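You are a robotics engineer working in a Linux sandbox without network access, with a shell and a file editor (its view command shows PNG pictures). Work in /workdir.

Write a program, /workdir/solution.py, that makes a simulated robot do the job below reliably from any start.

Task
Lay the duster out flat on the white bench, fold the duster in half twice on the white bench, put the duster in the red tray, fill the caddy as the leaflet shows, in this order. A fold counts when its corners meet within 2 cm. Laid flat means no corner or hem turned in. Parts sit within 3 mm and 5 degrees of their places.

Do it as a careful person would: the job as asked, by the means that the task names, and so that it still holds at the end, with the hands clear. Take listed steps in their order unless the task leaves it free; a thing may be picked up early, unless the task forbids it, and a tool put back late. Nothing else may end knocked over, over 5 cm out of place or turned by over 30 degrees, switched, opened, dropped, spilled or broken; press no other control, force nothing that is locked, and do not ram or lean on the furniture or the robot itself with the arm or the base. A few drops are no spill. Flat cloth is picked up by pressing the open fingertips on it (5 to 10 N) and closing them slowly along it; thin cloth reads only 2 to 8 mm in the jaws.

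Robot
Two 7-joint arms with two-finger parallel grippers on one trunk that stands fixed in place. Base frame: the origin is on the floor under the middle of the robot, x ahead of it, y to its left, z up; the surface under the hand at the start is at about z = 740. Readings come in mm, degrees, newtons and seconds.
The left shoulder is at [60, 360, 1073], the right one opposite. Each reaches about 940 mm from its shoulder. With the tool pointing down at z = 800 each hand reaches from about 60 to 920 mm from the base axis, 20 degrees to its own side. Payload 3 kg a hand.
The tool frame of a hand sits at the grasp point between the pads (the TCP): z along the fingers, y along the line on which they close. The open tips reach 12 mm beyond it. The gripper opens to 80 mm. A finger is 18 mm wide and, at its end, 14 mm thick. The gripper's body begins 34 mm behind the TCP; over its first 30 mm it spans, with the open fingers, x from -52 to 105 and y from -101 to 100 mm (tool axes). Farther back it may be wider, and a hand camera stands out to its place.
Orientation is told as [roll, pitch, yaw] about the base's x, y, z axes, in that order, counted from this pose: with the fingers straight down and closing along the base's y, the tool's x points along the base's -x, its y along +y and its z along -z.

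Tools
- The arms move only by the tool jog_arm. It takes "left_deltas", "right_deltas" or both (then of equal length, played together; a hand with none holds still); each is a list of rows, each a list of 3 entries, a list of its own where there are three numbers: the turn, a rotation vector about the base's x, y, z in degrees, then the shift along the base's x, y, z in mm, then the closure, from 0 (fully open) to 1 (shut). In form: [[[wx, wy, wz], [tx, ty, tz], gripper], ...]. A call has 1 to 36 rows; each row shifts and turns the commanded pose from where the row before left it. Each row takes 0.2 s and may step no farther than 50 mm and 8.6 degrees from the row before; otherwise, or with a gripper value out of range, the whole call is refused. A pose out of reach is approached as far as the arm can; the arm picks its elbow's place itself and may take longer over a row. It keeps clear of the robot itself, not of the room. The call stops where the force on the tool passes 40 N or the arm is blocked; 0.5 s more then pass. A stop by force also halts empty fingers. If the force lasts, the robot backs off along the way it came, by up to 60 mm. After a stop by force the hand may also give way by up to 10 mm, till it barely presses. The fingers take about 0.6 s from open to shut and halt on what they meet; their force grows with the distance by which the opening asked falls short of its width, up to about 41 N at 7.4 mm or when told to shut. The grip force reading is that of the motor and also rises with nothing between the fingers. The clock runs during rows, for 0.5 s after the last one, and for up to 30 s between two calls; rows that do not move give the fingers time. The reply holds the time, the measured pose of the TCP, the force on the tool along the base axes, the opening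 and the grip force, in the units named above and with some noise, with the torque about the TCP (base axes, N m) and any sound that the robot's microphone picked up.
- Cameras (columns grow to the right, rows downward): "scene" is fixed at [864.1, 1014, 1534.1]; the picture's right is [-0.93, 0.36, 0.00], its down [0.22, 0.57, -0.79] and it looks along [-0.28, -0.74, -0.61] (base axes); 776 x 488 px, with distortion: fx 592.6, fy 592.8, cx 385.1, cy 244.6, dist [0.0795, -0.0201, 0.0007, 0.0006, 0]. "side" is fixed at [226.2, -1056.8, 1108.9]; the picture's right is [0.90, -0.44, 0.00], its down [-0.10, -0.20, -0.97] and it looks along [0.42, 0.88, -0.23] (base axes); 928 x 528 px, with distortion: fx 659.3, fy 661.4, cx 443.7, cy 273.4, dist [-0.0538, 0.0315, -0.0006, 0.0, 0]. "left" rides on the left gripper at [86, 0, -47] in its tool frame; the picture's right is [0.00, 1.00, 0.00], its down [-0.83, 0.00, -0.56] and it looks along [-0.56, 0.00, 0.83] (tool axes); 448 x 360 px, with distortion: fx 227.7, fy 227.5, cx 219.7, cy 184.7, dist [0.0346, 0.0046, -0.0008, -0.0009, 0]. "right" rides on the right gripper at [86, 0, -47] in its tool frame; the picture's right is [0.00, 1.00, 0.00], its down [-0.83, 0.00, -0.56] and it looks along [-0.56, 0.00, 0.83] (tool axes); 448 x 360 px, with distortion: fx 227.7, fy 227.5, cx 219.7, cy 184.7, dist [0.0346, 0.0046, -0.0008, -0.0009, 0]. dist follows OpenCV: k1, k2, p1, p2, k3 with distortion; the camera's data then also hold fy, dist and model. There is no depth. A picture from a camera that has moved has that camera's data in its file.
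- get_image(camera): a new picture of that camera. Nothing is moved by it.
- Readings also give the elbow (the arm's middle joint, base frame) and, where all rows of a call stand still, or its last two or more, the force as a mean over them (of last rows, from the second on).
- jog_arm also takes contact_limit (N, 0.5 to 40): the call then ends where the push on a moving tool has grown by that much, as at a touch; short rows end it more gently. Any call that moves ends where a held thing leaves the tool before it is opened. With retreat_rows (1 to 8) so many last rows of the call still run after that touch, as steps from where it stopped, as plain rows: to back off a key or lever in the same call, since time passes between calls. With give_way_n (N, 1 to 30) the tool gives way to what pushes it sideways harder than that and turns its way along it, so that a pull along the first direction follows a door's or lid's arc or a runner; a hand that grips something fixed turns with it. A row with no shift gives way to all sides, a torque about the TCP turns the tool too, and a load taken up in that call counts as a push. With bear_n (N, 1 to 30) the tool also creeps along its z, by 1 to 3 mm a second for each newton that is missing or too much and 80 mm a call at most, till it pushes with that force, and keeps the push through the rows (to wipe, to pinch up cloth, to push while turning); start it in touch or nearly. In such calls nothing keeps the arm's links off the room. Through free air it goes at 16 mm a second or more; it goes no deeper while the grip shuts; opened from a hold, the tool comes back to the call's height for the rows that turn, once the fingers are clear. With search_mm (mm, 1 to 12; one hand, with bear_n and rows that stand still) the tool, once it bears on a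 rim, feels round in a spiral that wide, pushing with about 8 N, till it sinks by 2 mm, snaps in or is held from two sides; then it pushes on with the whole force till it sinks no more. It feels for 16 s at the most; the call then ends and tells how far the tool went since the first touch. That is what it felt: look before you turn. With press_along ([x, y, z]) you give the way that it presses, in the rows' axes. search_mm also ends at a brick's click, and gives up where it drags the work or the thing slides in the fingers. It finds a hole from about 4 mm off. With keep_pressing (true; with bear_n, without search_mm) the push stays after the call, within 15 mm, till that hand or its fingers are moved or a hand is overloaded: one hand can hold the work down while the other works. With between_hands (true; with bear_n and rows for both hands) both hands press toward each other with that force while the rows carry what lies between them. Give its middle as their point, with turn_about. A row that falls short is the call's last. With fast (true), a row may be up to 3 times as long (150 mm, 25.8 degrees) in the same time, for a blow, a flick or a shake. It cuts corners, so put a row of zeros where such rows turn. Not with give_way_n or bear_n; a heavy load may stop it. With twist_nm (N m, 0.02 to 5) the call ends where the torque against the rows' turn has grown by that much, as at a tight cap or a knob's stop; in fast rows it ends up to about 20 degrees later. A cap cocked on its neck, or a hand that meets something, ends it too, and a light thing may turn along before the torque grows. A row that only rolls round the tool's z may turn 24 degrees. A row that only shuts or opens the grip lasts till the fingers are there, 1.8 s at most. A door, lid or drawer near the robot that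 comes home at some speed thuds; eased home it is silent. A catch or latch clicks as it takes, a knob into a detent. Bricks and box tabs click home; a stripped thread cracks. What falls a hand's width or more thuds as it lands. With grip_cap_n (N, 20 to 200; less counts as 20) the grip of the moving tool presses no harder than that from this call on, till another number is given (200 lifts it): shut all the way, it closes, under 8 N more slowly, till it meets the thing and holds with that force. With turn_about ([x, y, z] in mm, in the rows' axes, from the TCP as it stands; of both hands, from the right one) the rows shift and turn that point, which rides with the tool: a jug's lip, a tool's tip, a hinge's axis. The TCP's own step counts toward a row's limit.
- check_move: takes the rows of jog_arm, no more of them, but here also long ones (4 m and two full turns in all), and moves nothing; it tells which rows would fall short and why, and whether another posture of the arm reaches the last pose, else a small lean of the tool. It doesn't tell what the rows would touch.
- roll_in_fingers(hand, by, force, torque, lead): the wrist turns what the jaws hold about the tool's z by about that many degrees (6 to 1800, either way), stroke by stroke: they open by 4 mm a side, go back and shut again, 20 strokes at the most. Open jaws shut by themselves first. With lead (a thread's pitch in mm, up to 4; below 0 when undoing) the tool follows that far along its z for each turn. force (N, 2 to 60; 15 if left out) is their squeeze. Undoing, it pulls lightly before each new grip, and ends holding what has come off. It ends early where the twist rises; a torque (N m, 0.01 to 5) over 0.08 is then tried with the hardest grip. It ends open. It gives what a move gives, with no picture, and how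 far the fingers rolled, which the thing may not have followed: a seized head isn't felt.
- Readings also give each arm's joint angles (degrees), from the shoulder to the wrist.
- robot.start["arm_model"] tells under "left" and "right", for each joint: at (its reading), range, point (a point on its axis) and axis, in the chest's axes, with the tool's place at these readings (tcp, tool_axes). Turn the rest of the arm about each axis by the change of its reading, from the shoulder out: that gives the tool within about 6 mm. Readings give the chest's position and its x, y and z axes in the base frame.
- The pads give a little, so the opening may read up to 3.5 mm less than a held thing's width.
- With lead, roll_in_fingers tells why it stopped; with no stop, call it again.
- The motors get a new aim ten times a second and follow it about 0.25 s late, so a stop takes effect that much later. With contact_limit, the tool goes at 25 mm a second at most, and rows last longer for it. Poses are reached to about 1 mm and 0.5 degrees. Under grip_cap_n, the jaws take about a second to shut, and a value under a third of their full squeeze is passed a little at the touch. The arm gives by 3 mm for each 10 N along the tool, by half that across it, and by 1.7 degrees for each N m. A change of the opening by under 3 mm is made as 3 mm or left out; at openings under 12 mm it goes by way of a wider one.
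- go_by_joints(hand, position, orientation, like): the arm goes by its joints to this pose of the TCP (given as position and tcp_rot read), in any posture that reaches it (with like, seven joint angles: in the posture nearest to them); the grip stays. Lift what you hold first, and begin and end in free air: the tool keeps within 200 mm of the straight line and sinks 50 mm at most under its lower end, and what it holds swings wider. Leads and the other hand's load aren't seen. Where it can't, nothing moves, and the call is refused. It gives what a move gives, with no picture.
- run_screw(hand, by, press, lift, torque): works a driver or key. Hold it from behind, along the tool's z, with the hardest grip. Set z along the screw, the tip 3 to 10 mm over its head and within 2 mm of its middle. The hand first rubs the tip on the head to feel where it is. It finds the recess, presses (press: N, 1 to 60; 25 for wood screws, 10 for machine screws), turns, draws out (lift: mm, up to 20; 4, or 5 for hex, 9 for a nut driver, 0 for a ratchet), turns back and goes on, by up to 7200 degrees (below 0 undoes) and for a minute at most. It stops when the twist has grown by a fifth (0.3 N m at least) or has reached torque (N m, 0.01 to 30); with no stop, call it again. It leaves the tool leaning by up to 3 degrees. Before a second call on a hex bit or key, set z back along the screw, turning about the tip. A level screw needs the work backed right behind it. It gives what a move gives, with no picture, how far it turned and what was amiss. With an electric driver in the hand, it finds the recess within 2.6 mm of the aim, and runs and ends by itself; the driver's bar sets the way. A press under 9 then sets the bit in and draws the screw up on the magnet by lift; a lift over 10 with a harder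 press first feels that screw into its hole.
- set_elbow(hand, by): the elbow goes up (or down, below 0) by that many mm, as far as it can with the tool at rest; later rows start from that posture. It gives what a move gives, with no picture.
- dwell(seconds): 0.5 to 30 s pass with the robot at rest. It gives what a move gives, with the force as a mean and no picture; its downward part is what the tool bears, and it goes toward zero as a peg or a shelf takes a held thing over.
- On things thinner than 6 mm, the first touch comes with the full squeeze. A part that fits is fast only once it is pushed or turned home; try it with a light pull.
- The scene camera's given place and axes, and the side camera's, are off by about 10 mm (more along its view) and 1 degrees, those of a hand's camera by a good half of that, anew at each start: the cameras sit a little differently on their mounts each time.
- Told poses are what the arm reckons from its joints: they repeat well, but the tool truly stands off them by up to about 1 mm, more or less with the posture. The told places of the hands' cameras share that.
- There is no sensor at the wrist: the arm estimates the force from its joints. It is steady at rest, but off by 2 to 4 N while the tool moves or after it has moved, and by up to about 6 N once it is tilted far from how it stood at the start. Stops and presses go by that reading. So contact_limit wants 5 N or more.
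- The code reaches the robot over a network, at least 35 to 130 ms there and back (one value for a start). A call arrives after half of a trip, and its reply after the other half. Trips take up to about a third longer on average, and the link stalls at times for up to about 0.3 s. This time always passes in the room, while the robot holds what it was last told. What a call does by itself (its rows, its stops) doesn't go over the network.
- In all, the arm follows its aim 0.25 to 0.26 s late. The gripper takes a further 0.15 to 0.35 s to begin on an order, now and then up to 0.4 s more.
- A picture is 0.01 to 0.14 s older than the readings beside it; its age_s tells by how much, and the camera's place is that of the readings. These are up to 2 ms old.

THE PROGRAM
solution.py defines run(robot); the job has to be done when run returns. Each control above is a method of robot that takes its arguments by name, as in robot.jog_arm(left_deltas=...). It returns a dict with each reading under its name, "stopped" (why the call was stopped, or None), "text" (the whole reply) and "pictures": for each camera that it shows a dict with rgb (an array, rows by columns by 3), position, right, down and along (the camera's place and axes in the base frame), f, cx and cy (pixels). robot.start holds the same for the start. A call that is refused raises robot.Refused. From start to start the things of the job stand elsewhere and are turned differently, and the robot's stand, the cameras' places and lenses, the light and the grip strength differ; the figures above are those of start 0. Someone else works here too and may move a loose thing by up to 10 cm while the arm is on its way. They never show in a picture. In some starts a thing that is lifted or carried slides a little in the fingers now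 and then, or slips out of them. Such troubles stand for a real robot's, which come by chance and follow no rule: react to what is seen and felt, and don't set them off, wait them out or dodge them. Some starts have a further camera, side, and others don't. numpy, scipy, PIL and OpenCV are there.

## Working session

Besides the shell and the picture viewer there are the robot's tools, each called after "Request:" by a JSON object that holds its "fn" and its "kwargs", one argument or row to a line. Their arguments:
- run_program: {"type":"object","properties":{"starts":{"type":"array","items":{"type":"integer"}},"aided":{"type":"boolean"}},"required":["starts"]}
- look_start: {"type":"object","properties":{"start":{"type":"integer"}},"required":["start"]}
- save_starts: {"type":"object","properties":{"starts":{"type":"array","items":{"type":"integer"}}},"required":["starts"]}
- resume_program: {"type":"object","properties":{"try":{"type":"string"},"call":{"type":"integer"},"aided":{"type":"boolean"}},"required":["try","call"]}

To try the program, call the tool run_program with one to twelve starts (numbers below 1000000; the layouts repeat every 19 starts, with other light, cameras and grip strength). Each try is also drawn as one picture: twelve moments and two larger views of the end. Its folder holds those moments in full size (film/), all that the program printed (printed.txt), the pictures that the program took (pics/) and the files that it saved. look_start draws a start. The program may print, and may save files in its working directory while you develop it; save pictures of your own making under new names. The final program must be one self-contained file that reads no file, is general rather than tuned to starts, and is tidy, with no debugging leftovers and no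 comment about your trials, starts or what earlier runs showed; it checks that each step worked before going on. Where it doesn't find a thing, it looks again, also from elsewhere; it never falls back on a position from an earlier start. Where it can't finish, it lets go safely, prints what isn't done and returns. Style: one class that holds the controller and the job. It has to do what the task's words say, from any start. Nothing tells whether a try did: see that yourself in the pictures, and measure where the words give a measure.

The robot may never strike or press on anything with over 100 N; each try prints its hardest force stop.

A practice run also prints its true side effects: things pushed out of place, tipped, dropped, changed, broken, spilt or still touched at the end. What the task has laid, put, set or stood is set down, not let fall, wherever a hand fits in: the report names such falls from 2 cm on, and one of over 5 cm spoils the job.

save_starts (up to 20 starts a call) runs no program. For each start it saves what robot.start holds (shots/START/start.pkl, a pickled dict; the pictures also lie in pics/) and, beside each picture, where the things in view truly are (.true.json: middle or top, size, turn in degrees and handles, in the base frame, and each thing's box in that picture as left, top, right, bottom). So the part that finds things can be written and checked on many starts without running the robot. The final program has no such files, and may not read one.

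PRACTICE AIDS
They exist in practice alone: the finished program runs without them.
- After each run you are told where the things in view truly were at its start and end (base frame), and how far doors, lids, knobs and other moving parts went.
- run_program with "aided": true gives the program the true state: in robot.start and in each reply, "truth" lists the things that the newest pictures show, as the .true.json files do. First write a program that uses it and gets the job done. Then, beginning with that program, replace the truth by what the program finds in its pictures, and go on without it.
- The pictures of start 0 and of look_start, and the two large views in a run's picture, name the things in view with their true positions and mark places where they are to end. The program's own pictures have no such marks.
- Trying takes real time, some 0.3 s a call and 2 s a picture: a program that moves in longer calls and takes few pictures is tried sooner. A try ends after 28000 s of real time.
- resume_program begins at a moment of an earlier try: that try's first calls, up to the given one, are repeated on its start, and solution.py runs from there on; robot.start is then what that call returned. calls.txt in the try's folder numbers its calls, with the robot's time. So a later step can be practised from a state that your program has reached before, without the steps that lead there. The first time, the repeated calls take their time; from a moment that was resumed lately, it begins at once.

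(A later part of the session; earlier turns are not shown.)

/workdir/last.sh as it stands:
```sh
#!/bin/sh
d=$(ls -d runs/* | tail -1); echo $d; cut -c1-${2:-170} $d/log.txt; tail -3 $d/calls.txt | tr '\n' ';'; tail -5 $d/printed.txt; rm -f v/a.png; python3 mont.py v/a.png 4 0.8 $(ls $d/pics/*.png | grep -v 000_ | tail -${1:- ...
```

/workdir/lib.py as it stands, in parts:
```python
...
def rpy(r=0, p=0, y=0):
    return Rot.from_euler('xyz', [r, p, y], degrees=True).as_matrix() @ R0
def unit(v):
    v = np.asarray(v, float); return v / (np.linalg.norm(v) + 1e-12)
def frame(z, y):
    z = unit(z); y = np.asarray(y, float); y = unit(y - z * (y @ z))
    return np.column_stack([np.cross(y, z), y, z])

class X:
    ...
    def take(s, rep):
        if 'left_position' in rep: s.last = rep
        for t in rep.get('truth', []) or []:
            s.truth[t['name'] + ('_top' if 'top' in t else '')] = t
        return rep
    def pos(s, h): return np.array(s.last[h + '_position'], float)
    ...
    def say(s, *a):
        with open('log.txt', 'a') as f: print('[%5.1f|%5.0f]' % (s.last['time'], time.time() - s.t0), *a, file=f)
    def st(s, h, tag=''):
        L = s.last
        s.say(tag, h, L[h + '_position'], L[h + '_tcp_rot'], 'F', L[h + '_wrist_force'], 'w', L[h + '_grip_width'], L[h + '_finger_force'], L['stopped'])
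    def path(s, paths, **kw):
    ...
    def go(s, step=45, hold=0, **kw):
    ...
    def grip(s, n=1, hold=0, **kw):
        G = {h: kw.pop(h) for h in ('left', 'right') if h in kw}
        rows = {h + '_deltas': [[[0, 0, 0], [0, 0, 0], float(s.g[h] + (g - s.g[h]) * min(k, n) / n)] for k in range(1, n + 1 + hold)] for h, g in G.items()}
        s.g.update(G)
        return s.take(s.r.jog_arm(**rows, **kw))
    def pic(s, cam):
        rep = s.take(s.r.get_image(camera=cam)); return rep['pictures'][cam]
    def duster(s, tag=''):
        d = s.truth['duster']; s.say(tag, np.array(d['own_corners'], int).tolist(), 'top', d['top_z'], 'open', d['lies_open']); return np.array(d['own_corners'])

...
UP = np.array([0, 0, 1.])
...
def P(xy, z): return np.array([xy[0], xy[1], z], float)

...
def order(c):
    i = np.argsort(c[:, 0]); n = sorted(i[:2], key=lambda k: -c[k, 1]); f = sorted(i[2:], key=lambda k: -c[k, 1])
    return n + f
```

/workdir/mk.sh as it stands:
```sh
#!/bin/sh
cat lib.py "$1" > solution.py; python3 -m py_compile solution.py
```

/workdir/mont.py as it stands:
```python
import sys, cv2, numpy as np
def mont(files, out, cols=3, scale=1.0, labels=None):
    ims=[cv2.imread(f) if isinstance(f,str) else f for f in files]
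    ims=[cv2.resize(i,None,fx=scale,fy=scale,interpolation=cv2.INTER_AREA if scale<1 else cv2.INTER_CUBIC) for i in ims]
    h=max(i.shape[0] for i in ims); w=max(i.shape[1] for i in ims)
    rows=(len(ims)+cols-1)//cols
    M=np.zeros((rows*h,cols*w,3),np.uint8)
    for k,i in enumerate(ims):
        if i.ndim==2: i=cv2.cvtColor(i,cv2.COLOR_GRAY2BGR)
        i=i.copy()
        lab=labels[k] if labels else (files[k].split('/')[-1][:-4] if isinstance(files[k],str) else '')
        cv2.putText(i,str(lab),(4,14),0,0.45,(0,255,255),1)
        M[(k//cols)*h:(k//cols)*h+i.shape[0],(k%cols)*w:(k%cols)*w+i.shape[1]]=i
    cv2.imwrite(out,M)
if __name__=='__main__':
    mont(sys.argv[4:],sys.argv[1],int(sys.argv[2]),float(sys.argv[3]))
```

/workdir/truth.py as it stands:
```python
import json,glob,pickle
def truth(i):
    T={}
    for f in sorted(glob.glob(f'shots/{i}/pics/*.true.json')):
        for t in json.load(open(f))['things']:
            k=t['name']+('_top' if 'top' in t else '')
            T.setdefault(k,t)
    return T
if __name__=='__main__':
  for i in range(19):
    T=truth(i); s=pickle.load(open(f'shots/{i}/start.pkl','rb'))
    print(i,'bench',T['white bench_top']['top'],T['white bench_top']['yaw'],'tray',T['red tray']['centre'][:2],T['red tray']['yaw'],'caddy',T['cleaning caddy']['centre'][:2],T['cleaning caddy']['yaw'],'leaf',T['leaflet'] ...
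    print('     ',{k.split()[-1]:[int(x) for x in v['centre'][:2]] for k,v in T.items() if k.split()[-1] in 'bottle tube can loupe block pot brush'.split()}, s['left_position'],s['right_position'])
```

Request:
{"fn": "resume_program", "kwargs": {
  "try": "004_start5",
  "call": 33,
  "aided": true
}}

```text
start 5: the program ran to its end; ended at 139 s after 32 calls; force stops 0; side effects: kit tray was pushed out of place; picture: runs/008_start5/film.png
truly, at the start (base frame, mm): duster middle [614.0, -78.0, 764.0], its own corners [[524.0, -16.0, 752.0], [551.0, -94.0, 742.0], [565.0, -138.0, 741.0], [667.0, -25.0, 741.0]], 23% lying open; white bench top [748.0, -50.0, 740.0], turned -90.0 degrees; red tray top [598.0, -375.0, 744.0], turned -90.0 degrees; cleaning caddy middle [704.0, 179.0, 757.0], turned 116.0 degrees; alcohol bottle middle [466.0, 270.0, 792.0], turned 69.0 degrees; swab tube middle [494.0, 371.0, 791.0], turned 94.0 degrees; contact cleaner can middle [554.0, 224.0, 794.0], turned 12.0 degrees; inspection loupe middle [516.0, 74.0, 769.0], turned -83.0 degrees; abrasive block middle [478.0, 438.0, 772.0], turned 157.0 degrees; grease pot middle [601.0, 347.0, 770.0], turned -19.0 degrees; terminal brush middle [539.0, 133.0, 781.0], turned 179.0 degrees; red tray middle [598.0, -375.0, 752.0], turned -90.0 degrees; leaflet middle [953.0, 213.0, 873.0], turned -98.0 degrees
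truly, at the end (base frame, mm): duster middle [579.0, -256.0, 757.0], its own corners [[604.0, -131.0, 741.0], [620.0, -269.0, 741.0], [518.0, -198.0, 741.0], [479.0, -207.0, 742.0]], 29% lying open; white bench top [748.0, -50.0, 740.0], turned -90.0 degrees; red tray top [928.0, -445.0, 744.0], turned -90.0 degrees; cleaning caddy middle [704.0, 179.0, 757.0], turned 116.0 degrees; alcohol bottle middle [466.0, 270.0, 792.0], turned 69.0 degrees; swab tube middle [494.0, 371.0, 791.0], turned 94.0 degrees; contact cleaner can middle [554.0, 224.0, 794.0], turned 12.0 degrees; inspection loupe middle [516.0, 74.0, 769.0], turned -83.0 degrees; abrasive block middle [478.0, 438.0, 772.0], turned 157.0 degrees; grease pot middle [601.0, 347.0, 770.0], turned -19.0 degrees; terminal brush middle [539.0, 133.0, 781.0], turned 179.0 degrees; red tray middle [928.0, -445.0, 752.0], turned -90.0 degrees
```

```bash
cd /workdir; ./last.sh 16
```

```text
runs/008_start5
[ 77.7|    0]  [[746, -66, 763], [751, -383, 741], [420, -396, 743], [418, -62, 744]] top 763.0 open 0.97
[ 81.4|    4] [8.3, 36.4, 38.7, 93.3, -25.6, 59.3, -35.0] [12.2, 5.9, -13.5, 130.9, 1.9, 43.2, -92.5]
[ 85.5|   15] touch left [581.8, -81.3, 753.7] [0.1, 0.3, -89.2] F [-1.5, 0.9, 7.1] w 49.8 0.1 None
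[ 85.5|   15] touch right [584.9, -374.7, 754.2] [0.0, 0.0, 90.8] F [0.3, -1.0, 3.9] w 50.2 0.0 None
[ 99.0|   69] pinch left [583.0, -81.8, 753.8] [0.1, 0.3, -89.2] F [0.6, 1.0, 7.0] w 2.2 42.0 None
[ 99.0|   69] pinch right [585.5, -375.1, 753.9] [0.0, 0.2, 90.8] F [-2.4, -1.3, 5.7] w 2.8 17.3 None
[ 99.0|   69] pinched [[730, -54, 749], [733, -390, 741], [441, -397, 744], [440, -63, 744]] top 762.0 open 0.88
[101.3|   81] hang [[593, -56, 791], [591, -386, 793], [587, -393, 793], [577, -61, 790]] top 960.0 open 0.08
[106.4|  115] laid [[497, -51, 741], [496, -389, 741], [490, -395, 742], [491, -61, 747]] top 767.0 open 0.49
[111.7|  140] fold1 [[498, -51, 741], [496, -389, 741], [490, -395, 742], [491, -61, 747]] top 758.0 open 0.51
[118.2|  149] SHORT ['left hand out of reach, approached as far as the arm can: row 16 (row 16: joint 2, 5 at its end (1 is at the shoulder); short by 7.0 mm and 3.0 degr
[123.0|  161] touch right [575.3, -224.5, 754.6] [0.0, -0.2, 0.1] F [0.1, -2.1, 3.6] w 56.0 0.1 None
[126.7|  177] pinch right [576.0, -224.2, 754.3] [0.1, -0.5, 0.1] F [-0.7, -2.2, 6.7] w 2.2 24.2 None
[128.4|  194] up [[510, -55, 741], [502, -385, 741], [483, -311, 742], [484, -143, 745]] top 862.0 open 0.39
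[130.5|  205] hang [[604, -131, 741], [610, -298, 742], [519, -237, 782], [512, -202, 790]] top 964.0 open 0.16
[134.9|  238] laid [[604, -131, 741], [620, -269, 741], [522, -200, 742], [483, -208, 742]] top 798.0 open 0.29
[138.7|  258] fold2 [[604, -131, 741], [620, -269, 741], [518, -198, 741], [479, -207, 742]] top 798.0 open 0.29
63 137.3 s get_image;64 138.7 s jog_arm;65 138.8 s get_image;
```

View /workdir/v/a.png

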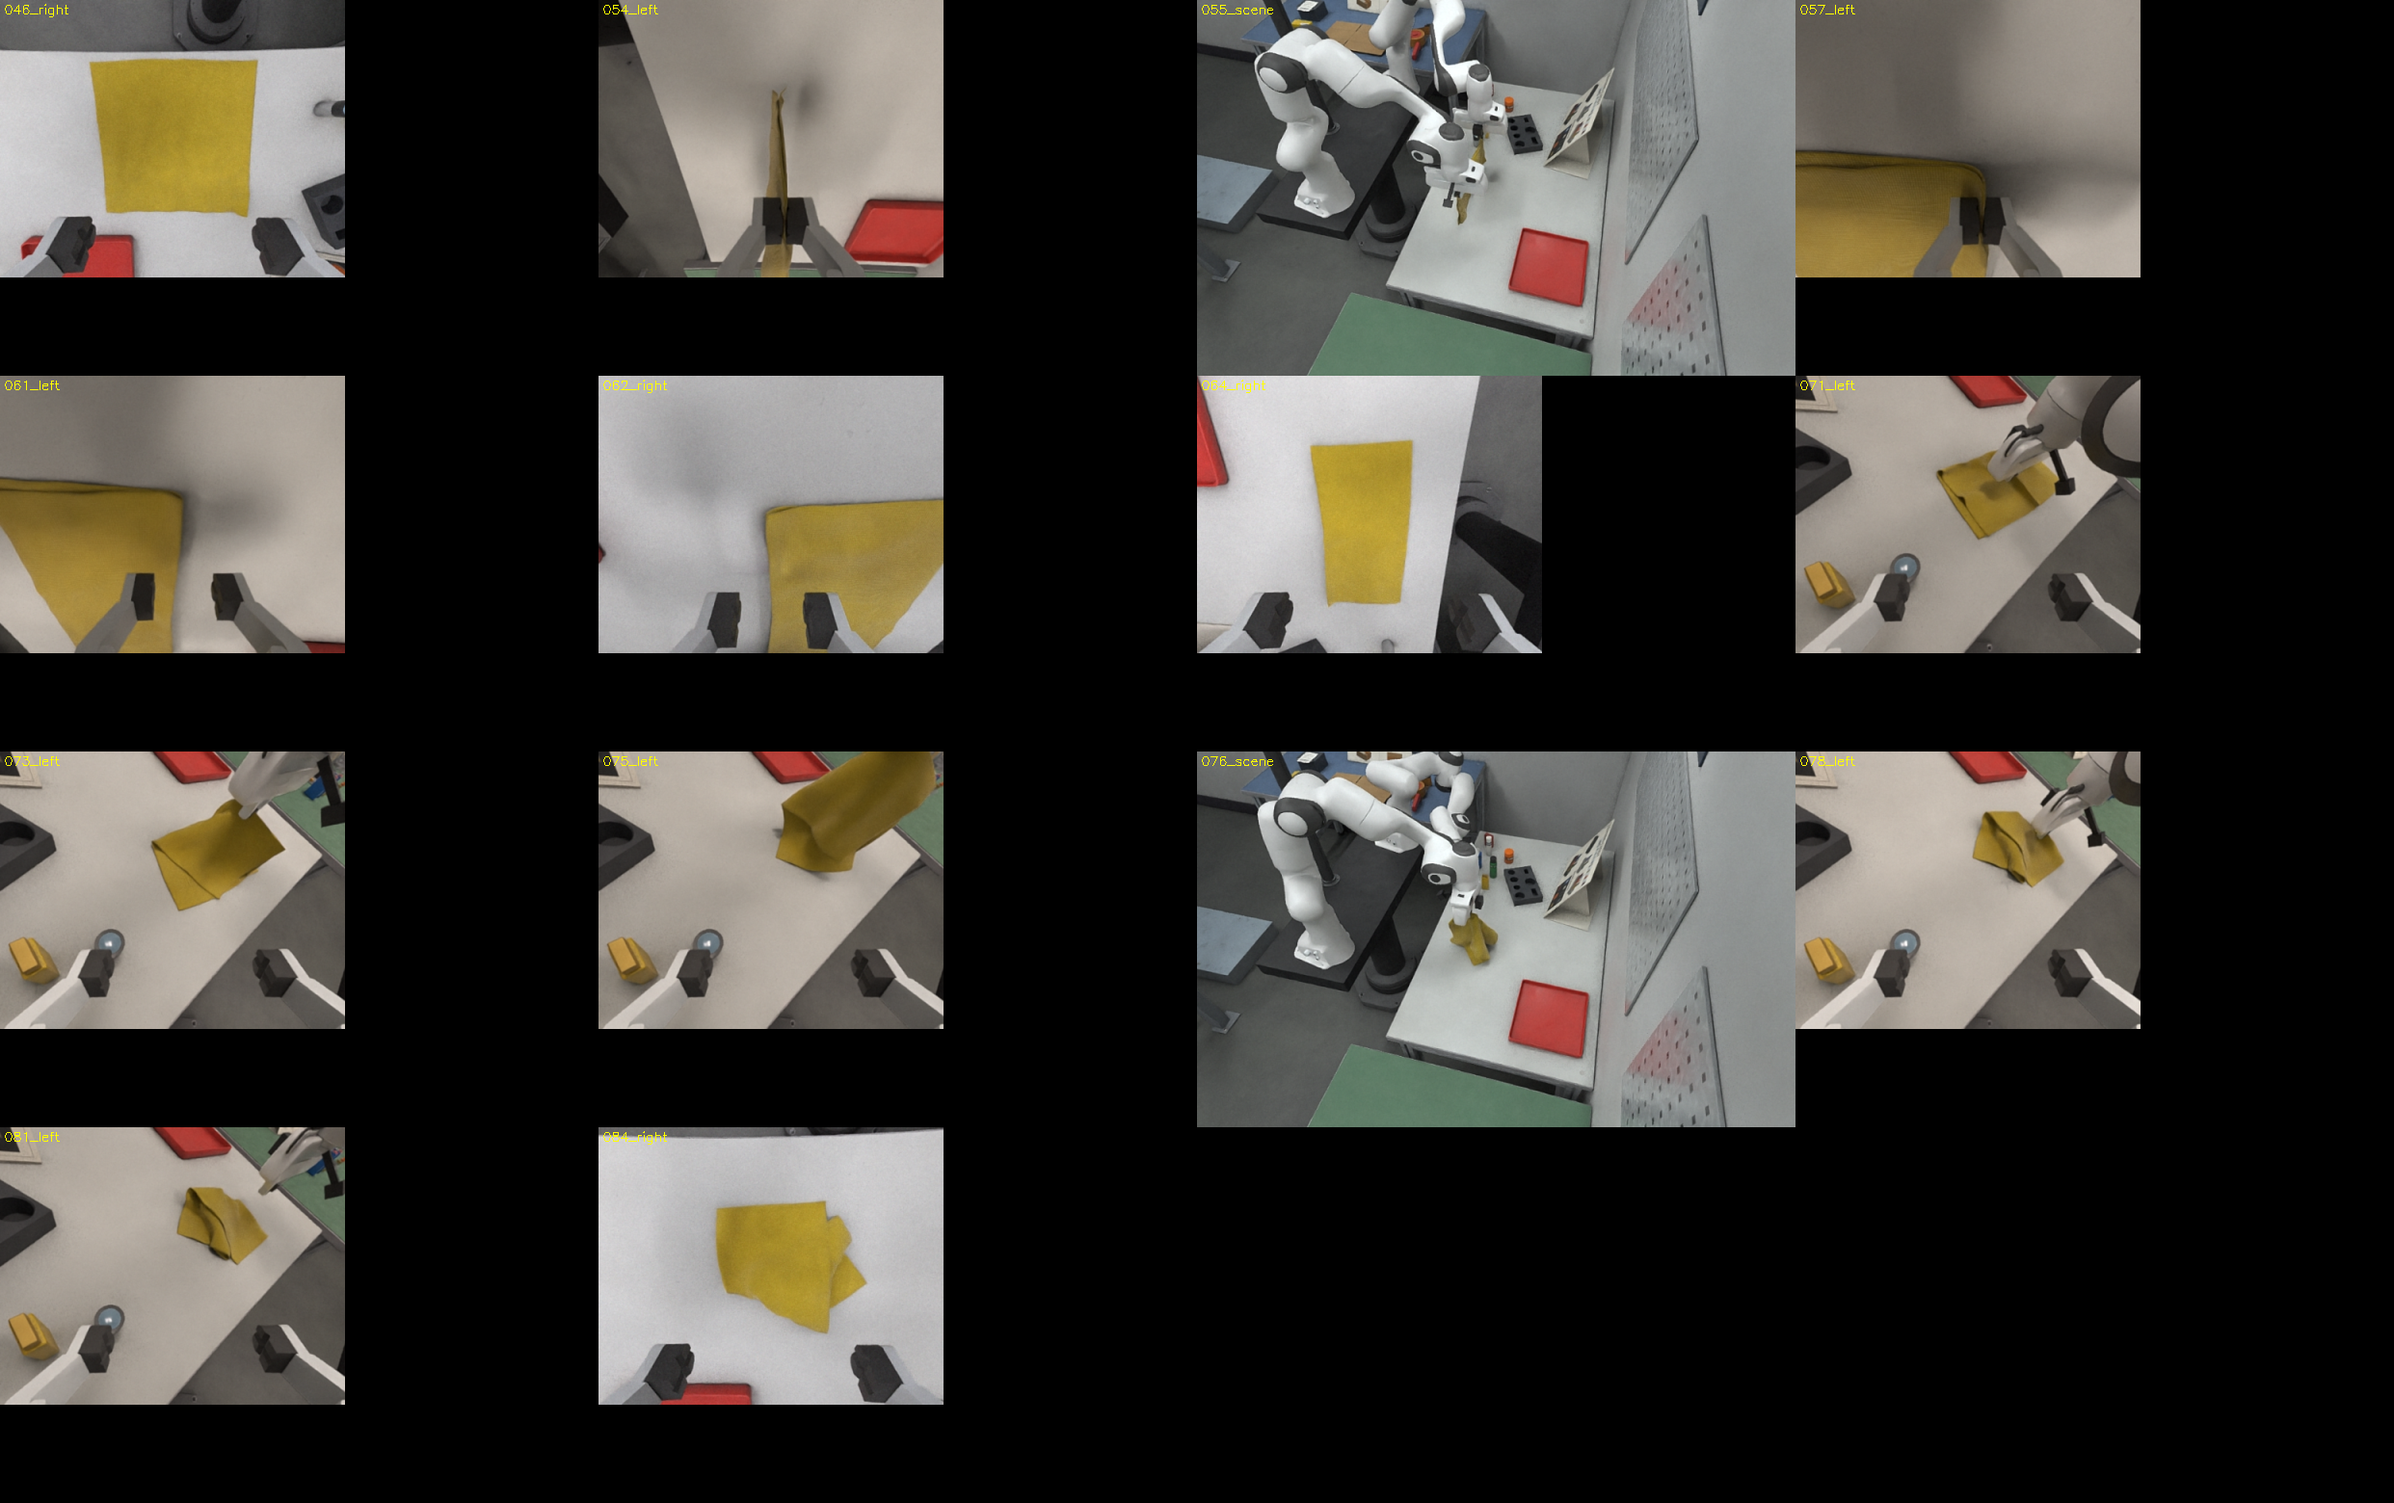

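```bash
cd /workdir; cat > last.sh <<'E'
#!/bin/sh
d=$(ls -d runs/* | tail -1); echo $d; cut -c1-${2:-150} $d/log.txt; tail -1 $d/calls.txt | tr '\n' ';'; tail -5 $d/printed.txt; rm -f v/a.png; python3 mont.py v/a.png 4 0.75 $(ls $d/pics/*.png | grep -v 000_ | grep -v scene | tail -${1:-8})
E
cat >> lib.py <<'E'

def lean(R, d, deg):
    # tip the hand's top toward horizontal direction d
    return Rot.from_rotvec(np.radians(deg) * np.cross(UP, unit(d))).as_matrix() @ R
def hand_rot(out, tilt=0):
    # tool down, camera side (tool x) toward 'out', closing across it
    out = unit(P(out, 0)); return lean(frame(-UP, np.cross(-UP, out)), out, tilt)
def dirv(a): return np.array([np.cos(np.radians(a)), np.sin(np.radians(a)), 0])
def shut(x, hs, F=7, n=5):
    rows = {h + '_deltas': [[[0, 0, 0], [0, 0, -0.05], float(x.g[h] + (1 - x.g[h]) * min(k, n) / n)] for k in range(1, n + 4)] for h in hs}
    for h in hs: x.g[h] = 1.0
    x.take(x.r.jog_arm(bear_n=F, **rows))
def mid_pinch(x, a, b, w=50, tilt=0, F=7):
    v = unit(P(a - b, 0)); g = 1 - w / 80; R = {'left': hand_rot(v, tilt), 'right': hand_rot(-v, tilt)}; Q = {'left': a, 'right': b}
    o = {'left': v * 40, 'right': -v * 40}
    x.go(**{h: [(P(Q[h] + o[h], 900), R[h], g)] for h in Q})
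    x.go(**{h: [(P(Q[h], 810), R[h], g), (P(Q[h], 760 + tilt * .1), R[h], g)] for h in Q}, step=40)
    x.grip(n=5, bear_n=F, left=g, right=g)
    for h in Q: x.st(h, 'touch')
    shut(x, Q, F)
    for h in Q: x.st(h, 'pinch')
def hold_line(x, m, v, w, tilt=0):
    return dict(left=(m + v * w / 2, hand_rot(v, tilt)), right=(m - v * w / 2, hand_rot(-v, tilt)))
def follow(x, W, **kw): return x.go(left=[k['left'] for k in W], right=[k['right'] for k in W], **kw)
def lay_fold(x, end, ang, d, w, tilt=0, z=763):
    v = dirv(ang)
    follow(x, [hold_line(x, P(end - d * s, zz), v, w, tilt) for s, zz in ((190, 950), (160, 890), (70, 800), (25, z + 9), (0, z))], step=25)
E
cat > e7.py <<'E'

def run(robot):
    x = X(robot)
    c = x.duster(); c[:, 2] = 0; nl, nr, fl, fr = c[order(c)]
    u = unit(fl - nl + fr - nr); v = unit(nl - nr)
    a, b = (nl + fl) / 2 - 16 * v, (nr + fr) / 2 + 16 * v
    mid_pinch(x, a, b); x.duster('pinched')
    w = np.linalg.norm(a - b); m = (a + b) / 2; v = unit(a - b)
    follow(x, [hold_line(x, P(m, 950), v, w)], step=30)
    ang = 140; d = dirv(ang - 90); end = np.array([570, -230, 0]) + d * 70
    follow(x, [hold_line(x, P(m + (end - d * 190 - m) * t, 950), dirv(90 + (ang - 90) * t), w) for t in (.25, .5, .75, 1)], step=30)
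    lay_fold(x, end, ang, d, w); x.duster('laid')
    x.grip(left=0.6, right=0.6)
    x.go(left=(x.pos('left') + [0, 0, 130], None), right=(x.pos('right') + [0, 0, 130], None))
    c = x.duster('fold1'); x.say('calls')
    M = P(c.mean(0), 0); O = M + d * 160
    mid_pinch(x, O - d * 12, M + d * 14, tilt=12); x.duster('pinched'); x.pic('right'); x.pic('left')
    a, b = x.pos('left'), x.pos('right'); w = np.linalg.norm(a - b); m = (a + b) / 2
    follow(x, [hold_line(x, P(m, 830), d, w, 12)], step=20); x.pic('right'); x.duster('up')
    follow(x, [hold_line(x, P(m, 950), d, w, 12)], step=20); x.pic('right'); x.duster('hang')
    e = dirv(ang - 180); end = np.array([600, -260, 0])
    follow(x, [hold_line(x, P(end - e * 190, 950), d, w, 12)], step=30)
    lay_fold(x, end, ang - 90, e, w, 12, 767); x.duster('laid'); x.pic('right')
    x.grip(left=0.6, right=0.6)
    x.go(left=(x.pos('left') + [0, 30, 100], None), right=(x.pos('right') + [0, -30, 100], None)); x.pic('right'); x.pic('left')
    x.go(left=(x.pos('left') + [0, 200, 100], None), right=([560, -260, 930], rpy(0, 20, 0), 0)); x.pic('right'); x.duster('fold2')
E
./mk.sh e7.py
```

```text
(no output)
```

Request:
{"fn": "resume_program", "kwargs": {
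  "try": "004_start5",
  "call": 33,
  "aided": true
}}

```text
start 5: the program ran to its end; ended at 147 s after 28 calls; force stops 0; side effects: kit tray was pushed out of place; picture: runs/009_start5/film.png
truly, at the start (base frame, mm): duster middle [614.0, -78.0, 764.0], its own corners [[524.0, -16.0, 752.0], [551.0, -94.0, 742.0], [565.0, -138.0, 741.0], [667.0, -25.0, 741.0]], 23% lying open; white bench top [748.0, -50.0, 740.0], turned -90.0 degrees; red tray top [598.0, -375.0, 744.0], turned -90.0 degrees; cleaning caddy middle [704.0, 179.0, 757.0], turned 116.0 degrees; alcohol bottle middle [466.0, 270.0, 792.0], turned 69.0 degrees; swab tube middle [494.0, 371.0, 791.0], turned 94.0 degrees; contact cleaner can middle [554.0, 224.0, 794.0], turned 12.0 degrees; inspection loupe middle [516.0, 74.0, 769.0], turned -83.0 degrees; abrasive block middle [478.0, 438.0, 772.0], turned 157.0 degrees; grease pot middle [601.0, 347.0, 770.0], turned -19.0 degrees; terminal brush middle [539.0, 133.0, 781.0], turned 179.0 degrees; red tray middle [598.0, -375.0, 752.0], turned -90.0 degrees; leaflet middle [953.0, 213.0, 873.0], turned -98.0 degrees
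truly, at the end (base frame, mm): duster middle [522.0, -208.0, 751.0], its own corners [[426.0, -229.0, 741.0], [433.0, -229.0, 741.0], [429.0, -237.0, 741.0], [408.0, -216.0, 750.0]], 26% lying open; white bench top [748.0, -50.0, 740.0], turned -90.0 degrees; red tray top [928.0, -445.0, 744.0], turned -90.0 degrees; cleaning caddy middle [704.0, 179.0, 757.0], turned 116.0 degrees; alcohol bottle middle [466.0, 270.0, 792.0], turned 69.0 degrees; swab tube middle [494.0, 371.0, 791.0], turned 94.0 degrees; contact cleaner can middle [554.0, 224.0, 794.0], turned 12.0 degrees; inspection loupe middle [516.0, 74.0, 769.0], turned -83.0 degrees; abrasive block middle [478.0, 438.0, 772.0], turned 157.0 degrees; grease pot middle [601.0, 347.0, 770.0], turned -19.0 degrees; terminal brush middle [539.0, 133.0, 781.0], turned 179.0 degrees; leaflet middle [953.0, 213.0, 873.0], turned -98.0 degrees
```

```bash
cd /workdir; ./last.sh 8 230
```

```text
runs/009_start5
[ 77.7|    0]  [[746, -66, 763], [751, -383, 741], [420, -396, 743], [418, -62, 744]] top 763.0 open 0.97
[ 84.9|   17] touch left [582.7, -79.7, 753.6] [0.1, -0.2, -89.2] F [-1.0, 1.3, 8.1] w 49.8 0.1 None
[ 84.9|   17] touch right [585.1, -373.4, 754.6] [0.0, 0.1, 90.5] F [-1.3, -1.2, 2.8] w 50.0 0.1 None
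[102.7|   81] pinch left [583.1, -80.2, 753.6] [0.3, -0.4, -89.4] F [0.8, -0.2, 6.9] w 2.8 8.2 None
[102.7|   81] pinch right [585.9, -373.2, 754.0] [-0.2, 0.1, 90.4] F [-0.6, -0.2, 6.0] w 2.5 20.1 None
[102.7|   81] pinched [[731, -53, 746], [733, -390, 741], [441, -398, 743], [439, -63, 744]] top 760.0 open 0.88
[112.0|  126] laid [[389, -174, 741], [647, -392, 741], [648, -400, 744], [391, -185, 747]] top 767.0 open 0.5
[115.1|  135] fold1 [[389, -174, 741], [647, -392, 741], [648, -400, 744], [391, -185, 747]] top 757.0 open 0.51
[115.1|  135] calls
[123.0|  149] touch left [613.0, -176.1, 755.9] [0.2, -12.3, -130.0] F [-2.3, 1.4, 7.3] w 49.8 0.1 None
[123.0|  149] touch right [528.1, -276.0, 756.9] [-0.2, -11.9, 50.1] F [0.0, -2.0, 3.9] w 49.5 0.1 None
[132.2|  196] pinch left [613.1, -176.1, 755.8] [0.2, -12.2, -129.9] F [1.0, -0.3, 7.3] w 4.5 14.6 None
[132.2|  196] pinch right [528.6, -275.5, 756.6] [-0.3, -11.6, 50.1] F [0.6, -1.6, 7.2] w 3.0 42.1 None
[132.2|  196] pinched [[402, -193, 741], [632, -388, 741], [628, -391, 744], [404, -194, 747]] top 764.0 open 0.47
[133.9|  217] up [[423, -222, 741], [605, -369, 741], [602, -372, 744], [426, -224, 746]] top 834.0 open 0.37
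[136.1|  230] hang [[515, -291, 782], [518, -293, 783], [519, -299, 791], [503, -277, 793]] top 955.0 open 0.08
[141.7|  254] SHORT ['left hand out of reach, approached as far as the arm can: row 12 (row 12: the arm would meet the other arm; short by 5.0 mm and 0.0 degrees)', "left joints allow a turn about the tool's z of: [140.0, 0.0]", "
[141.7|  254] laid [[426, -229, 741], [433, -229, 741], [429, -237, 741], [407, -216, 749]] top 791.0 open 0.24
[146.6|  281] fold2 [[426, -229, 741], [433, -229, 741], [429, -237, 741], [408, -216, 750]] top 772.0 open 0.26
61 146.7 s get_image;
```

View /workdir/v/a.png

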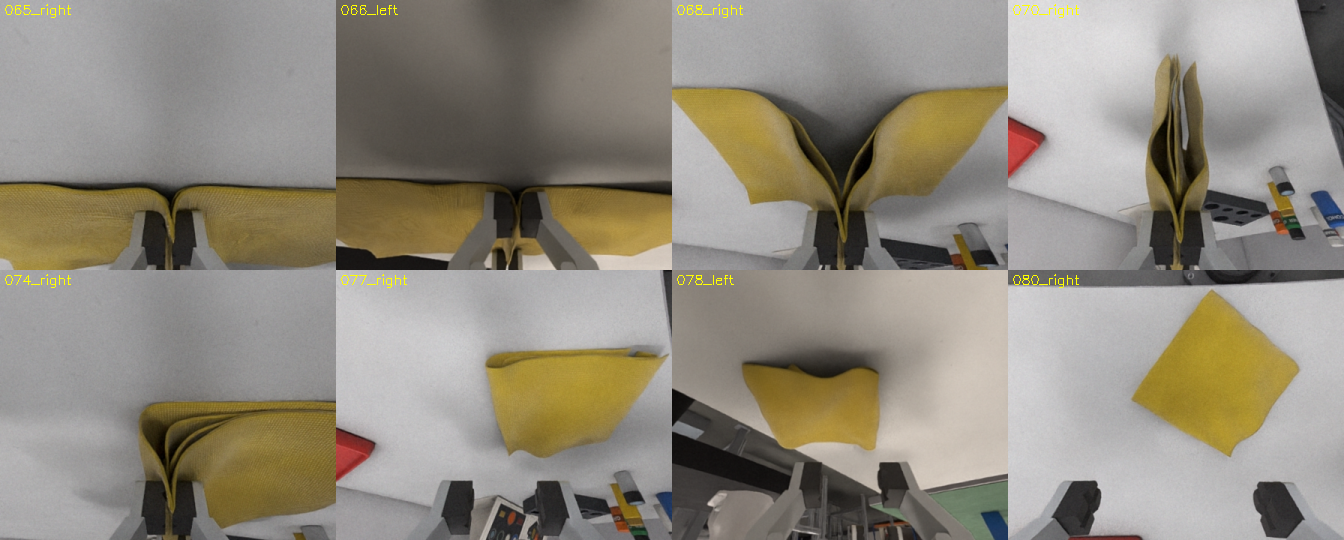

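```bash
cd /workdir
python3 - <<'E'
import sys; sys.path.insert(0,'/workdir')
from truth import truth
for i in range(19):
    t=truth(i); b=[v for k,v in t.items() if 'bench' in k][0]
    its=[(v['centre'][1],v['centre'][0],k) for k,v in t.items() if any(s in k for s in('bottle','tube','can','loupe','block','pot','brush'))]
    print(i,b.get('top'),t['duster']['centre'],sorted(its)[:2])
E
grep -n "" runs/007_start5/calls.txt | sed -n 30,45p
```

```text
0 [648.0, 50.0, 740.0] [550.0, -4.0, 762.0] [(218.0, 448.0, 'grease pot'), (326.0, 419.0, 'swab tube')]
1 [698.0, -50.0, 740.0] [618.0, -84.0, 762.0] [(74.0, 422.0, 'contact cleaner can'), (87.0, 587.0, 'abrasive block')]
2 [648.0, -50.0, 740.0] [625.0, -122.0, 760.0] [(39.0, 479.0, 'alcohol bottle'), (150.0, 435.0, 'contact cleaner can')]
3 [698.0, -50.0, 740.0] [673.0, -46.0, 763.0] [(-21.0, 428.0, 'inspection loupe'), (63.0, 573.0, 'terminal brush')]
4 [648.0, 50.0, 740.0] [583.0, -17.0, 761.0] [(133.0, 536.0, 'terminal brush'), (247.0, 401.0, 'abrasive block')]
5 [748.0, -50.0, 740.0] [614.0, -78.0, 764.0] [(74.0, 516.0, 'inspection loupe'), (133.0, 539.0, 'terminal brush')]
6 [698.0, 0.0, 740.0] [617.0, -48.0, 763.0] [(113.0, 507.0, 'grease pot'), (149.0, 408.0, 'inspection loupe')]
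7 [648.0, -50.0, 740.0] [589.0, -24.0, 762.0] [(66.0, 427.0, 'abrasive block'), (70.0, 493.0, 'grease pot')]
8 [748.0, 50.0, 740.0] [676.0, 35.0, 765.0] [(111.0, 537.0, 'swab tube'), (255.0, 531.0, 'inspection loupe')]
9 [598.0, -50.0, 740.0] [452.0, -127.0, 763.0] [(53.0, 388.0, 'grease pot'), (209.0, 351.0, 'alcohol bottle')]
10 [748.0, -50.0, 740.0] [624.0, -121.0, 763.0] [(51.0, 424.0, 'alcohol bottle'), (56.0, 708.0, 'terminal brush')]
11 [698.0, 0.0, 740.0] [617.0, -5.0, 761.0] [(60.0, 462.0, 'swab tube'), (178.0, 485.0, 'alcohol bottle')]
12 [698.0, 50.0, 740.0] [670.0, 71.0, 764.0] [(186.0, 551.0, 'inspection loupe'), (233.0, 424.0, 'terminal brush')]
13 [698.0, 0.0, 740.0] [653.0, 4.0, 761.0] [(83.0, 527.0, 'abrasive block'), (117.0, 603.0, 'contact cleaner can')]
14 [698.0, 50.0, 740.0] [607.0, -3.0, 762.0] [(139.0, 653.0, 'terminal brush'), (145.0, 523.0, 'contact cleaner can')]
15 [698.0, -50.0, 740.0] [581.0, -89.0, 763.0] [(105.0, 456.0, 'swab tube'), (122.0, 634.0, 'alcohol bottle')]
16 [698.0, 0.0, 740.0] [564.0, -25.0, 764.0] [(228.0, 465.0, 'terminal brush'), (303.0, 454.0, 'swab tube')]
17 [598.0, -50.0, 740.0] [489.0, -39.0, 763.0] [(4.0, 295.0, 'alcohol bottle'), (51.0, 524.0, 'contact cleaner can')]
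18 [748.0, -50.0, 740.0] [638.0, -7.0, 763.0] [(61.0, 484.0, 'grease pot'), (128.0, 551.0, 'inspection loupe')]
30:30 54.8 s get_image
31:31 56.8 s jog_arm
32:32 56.9 s get_image
33:33 58.9 s jog_arm
34:34 59.0 s get_image
35:35 61.5 s jog_arm
36:36 61.6 s get_image
37:37 62.9 s jog_arm
38:38 62.9 s get_image
39:39 64.2 s jog_arm
40:40 65.8 s jog_arm
41:41 67.6 s jog_arm
42:42 69.0 s jog_arm
43:43 71.3 s jog_arm
44:44 74.5 s jog_arm
45:45 76.7 s jog_arm
```

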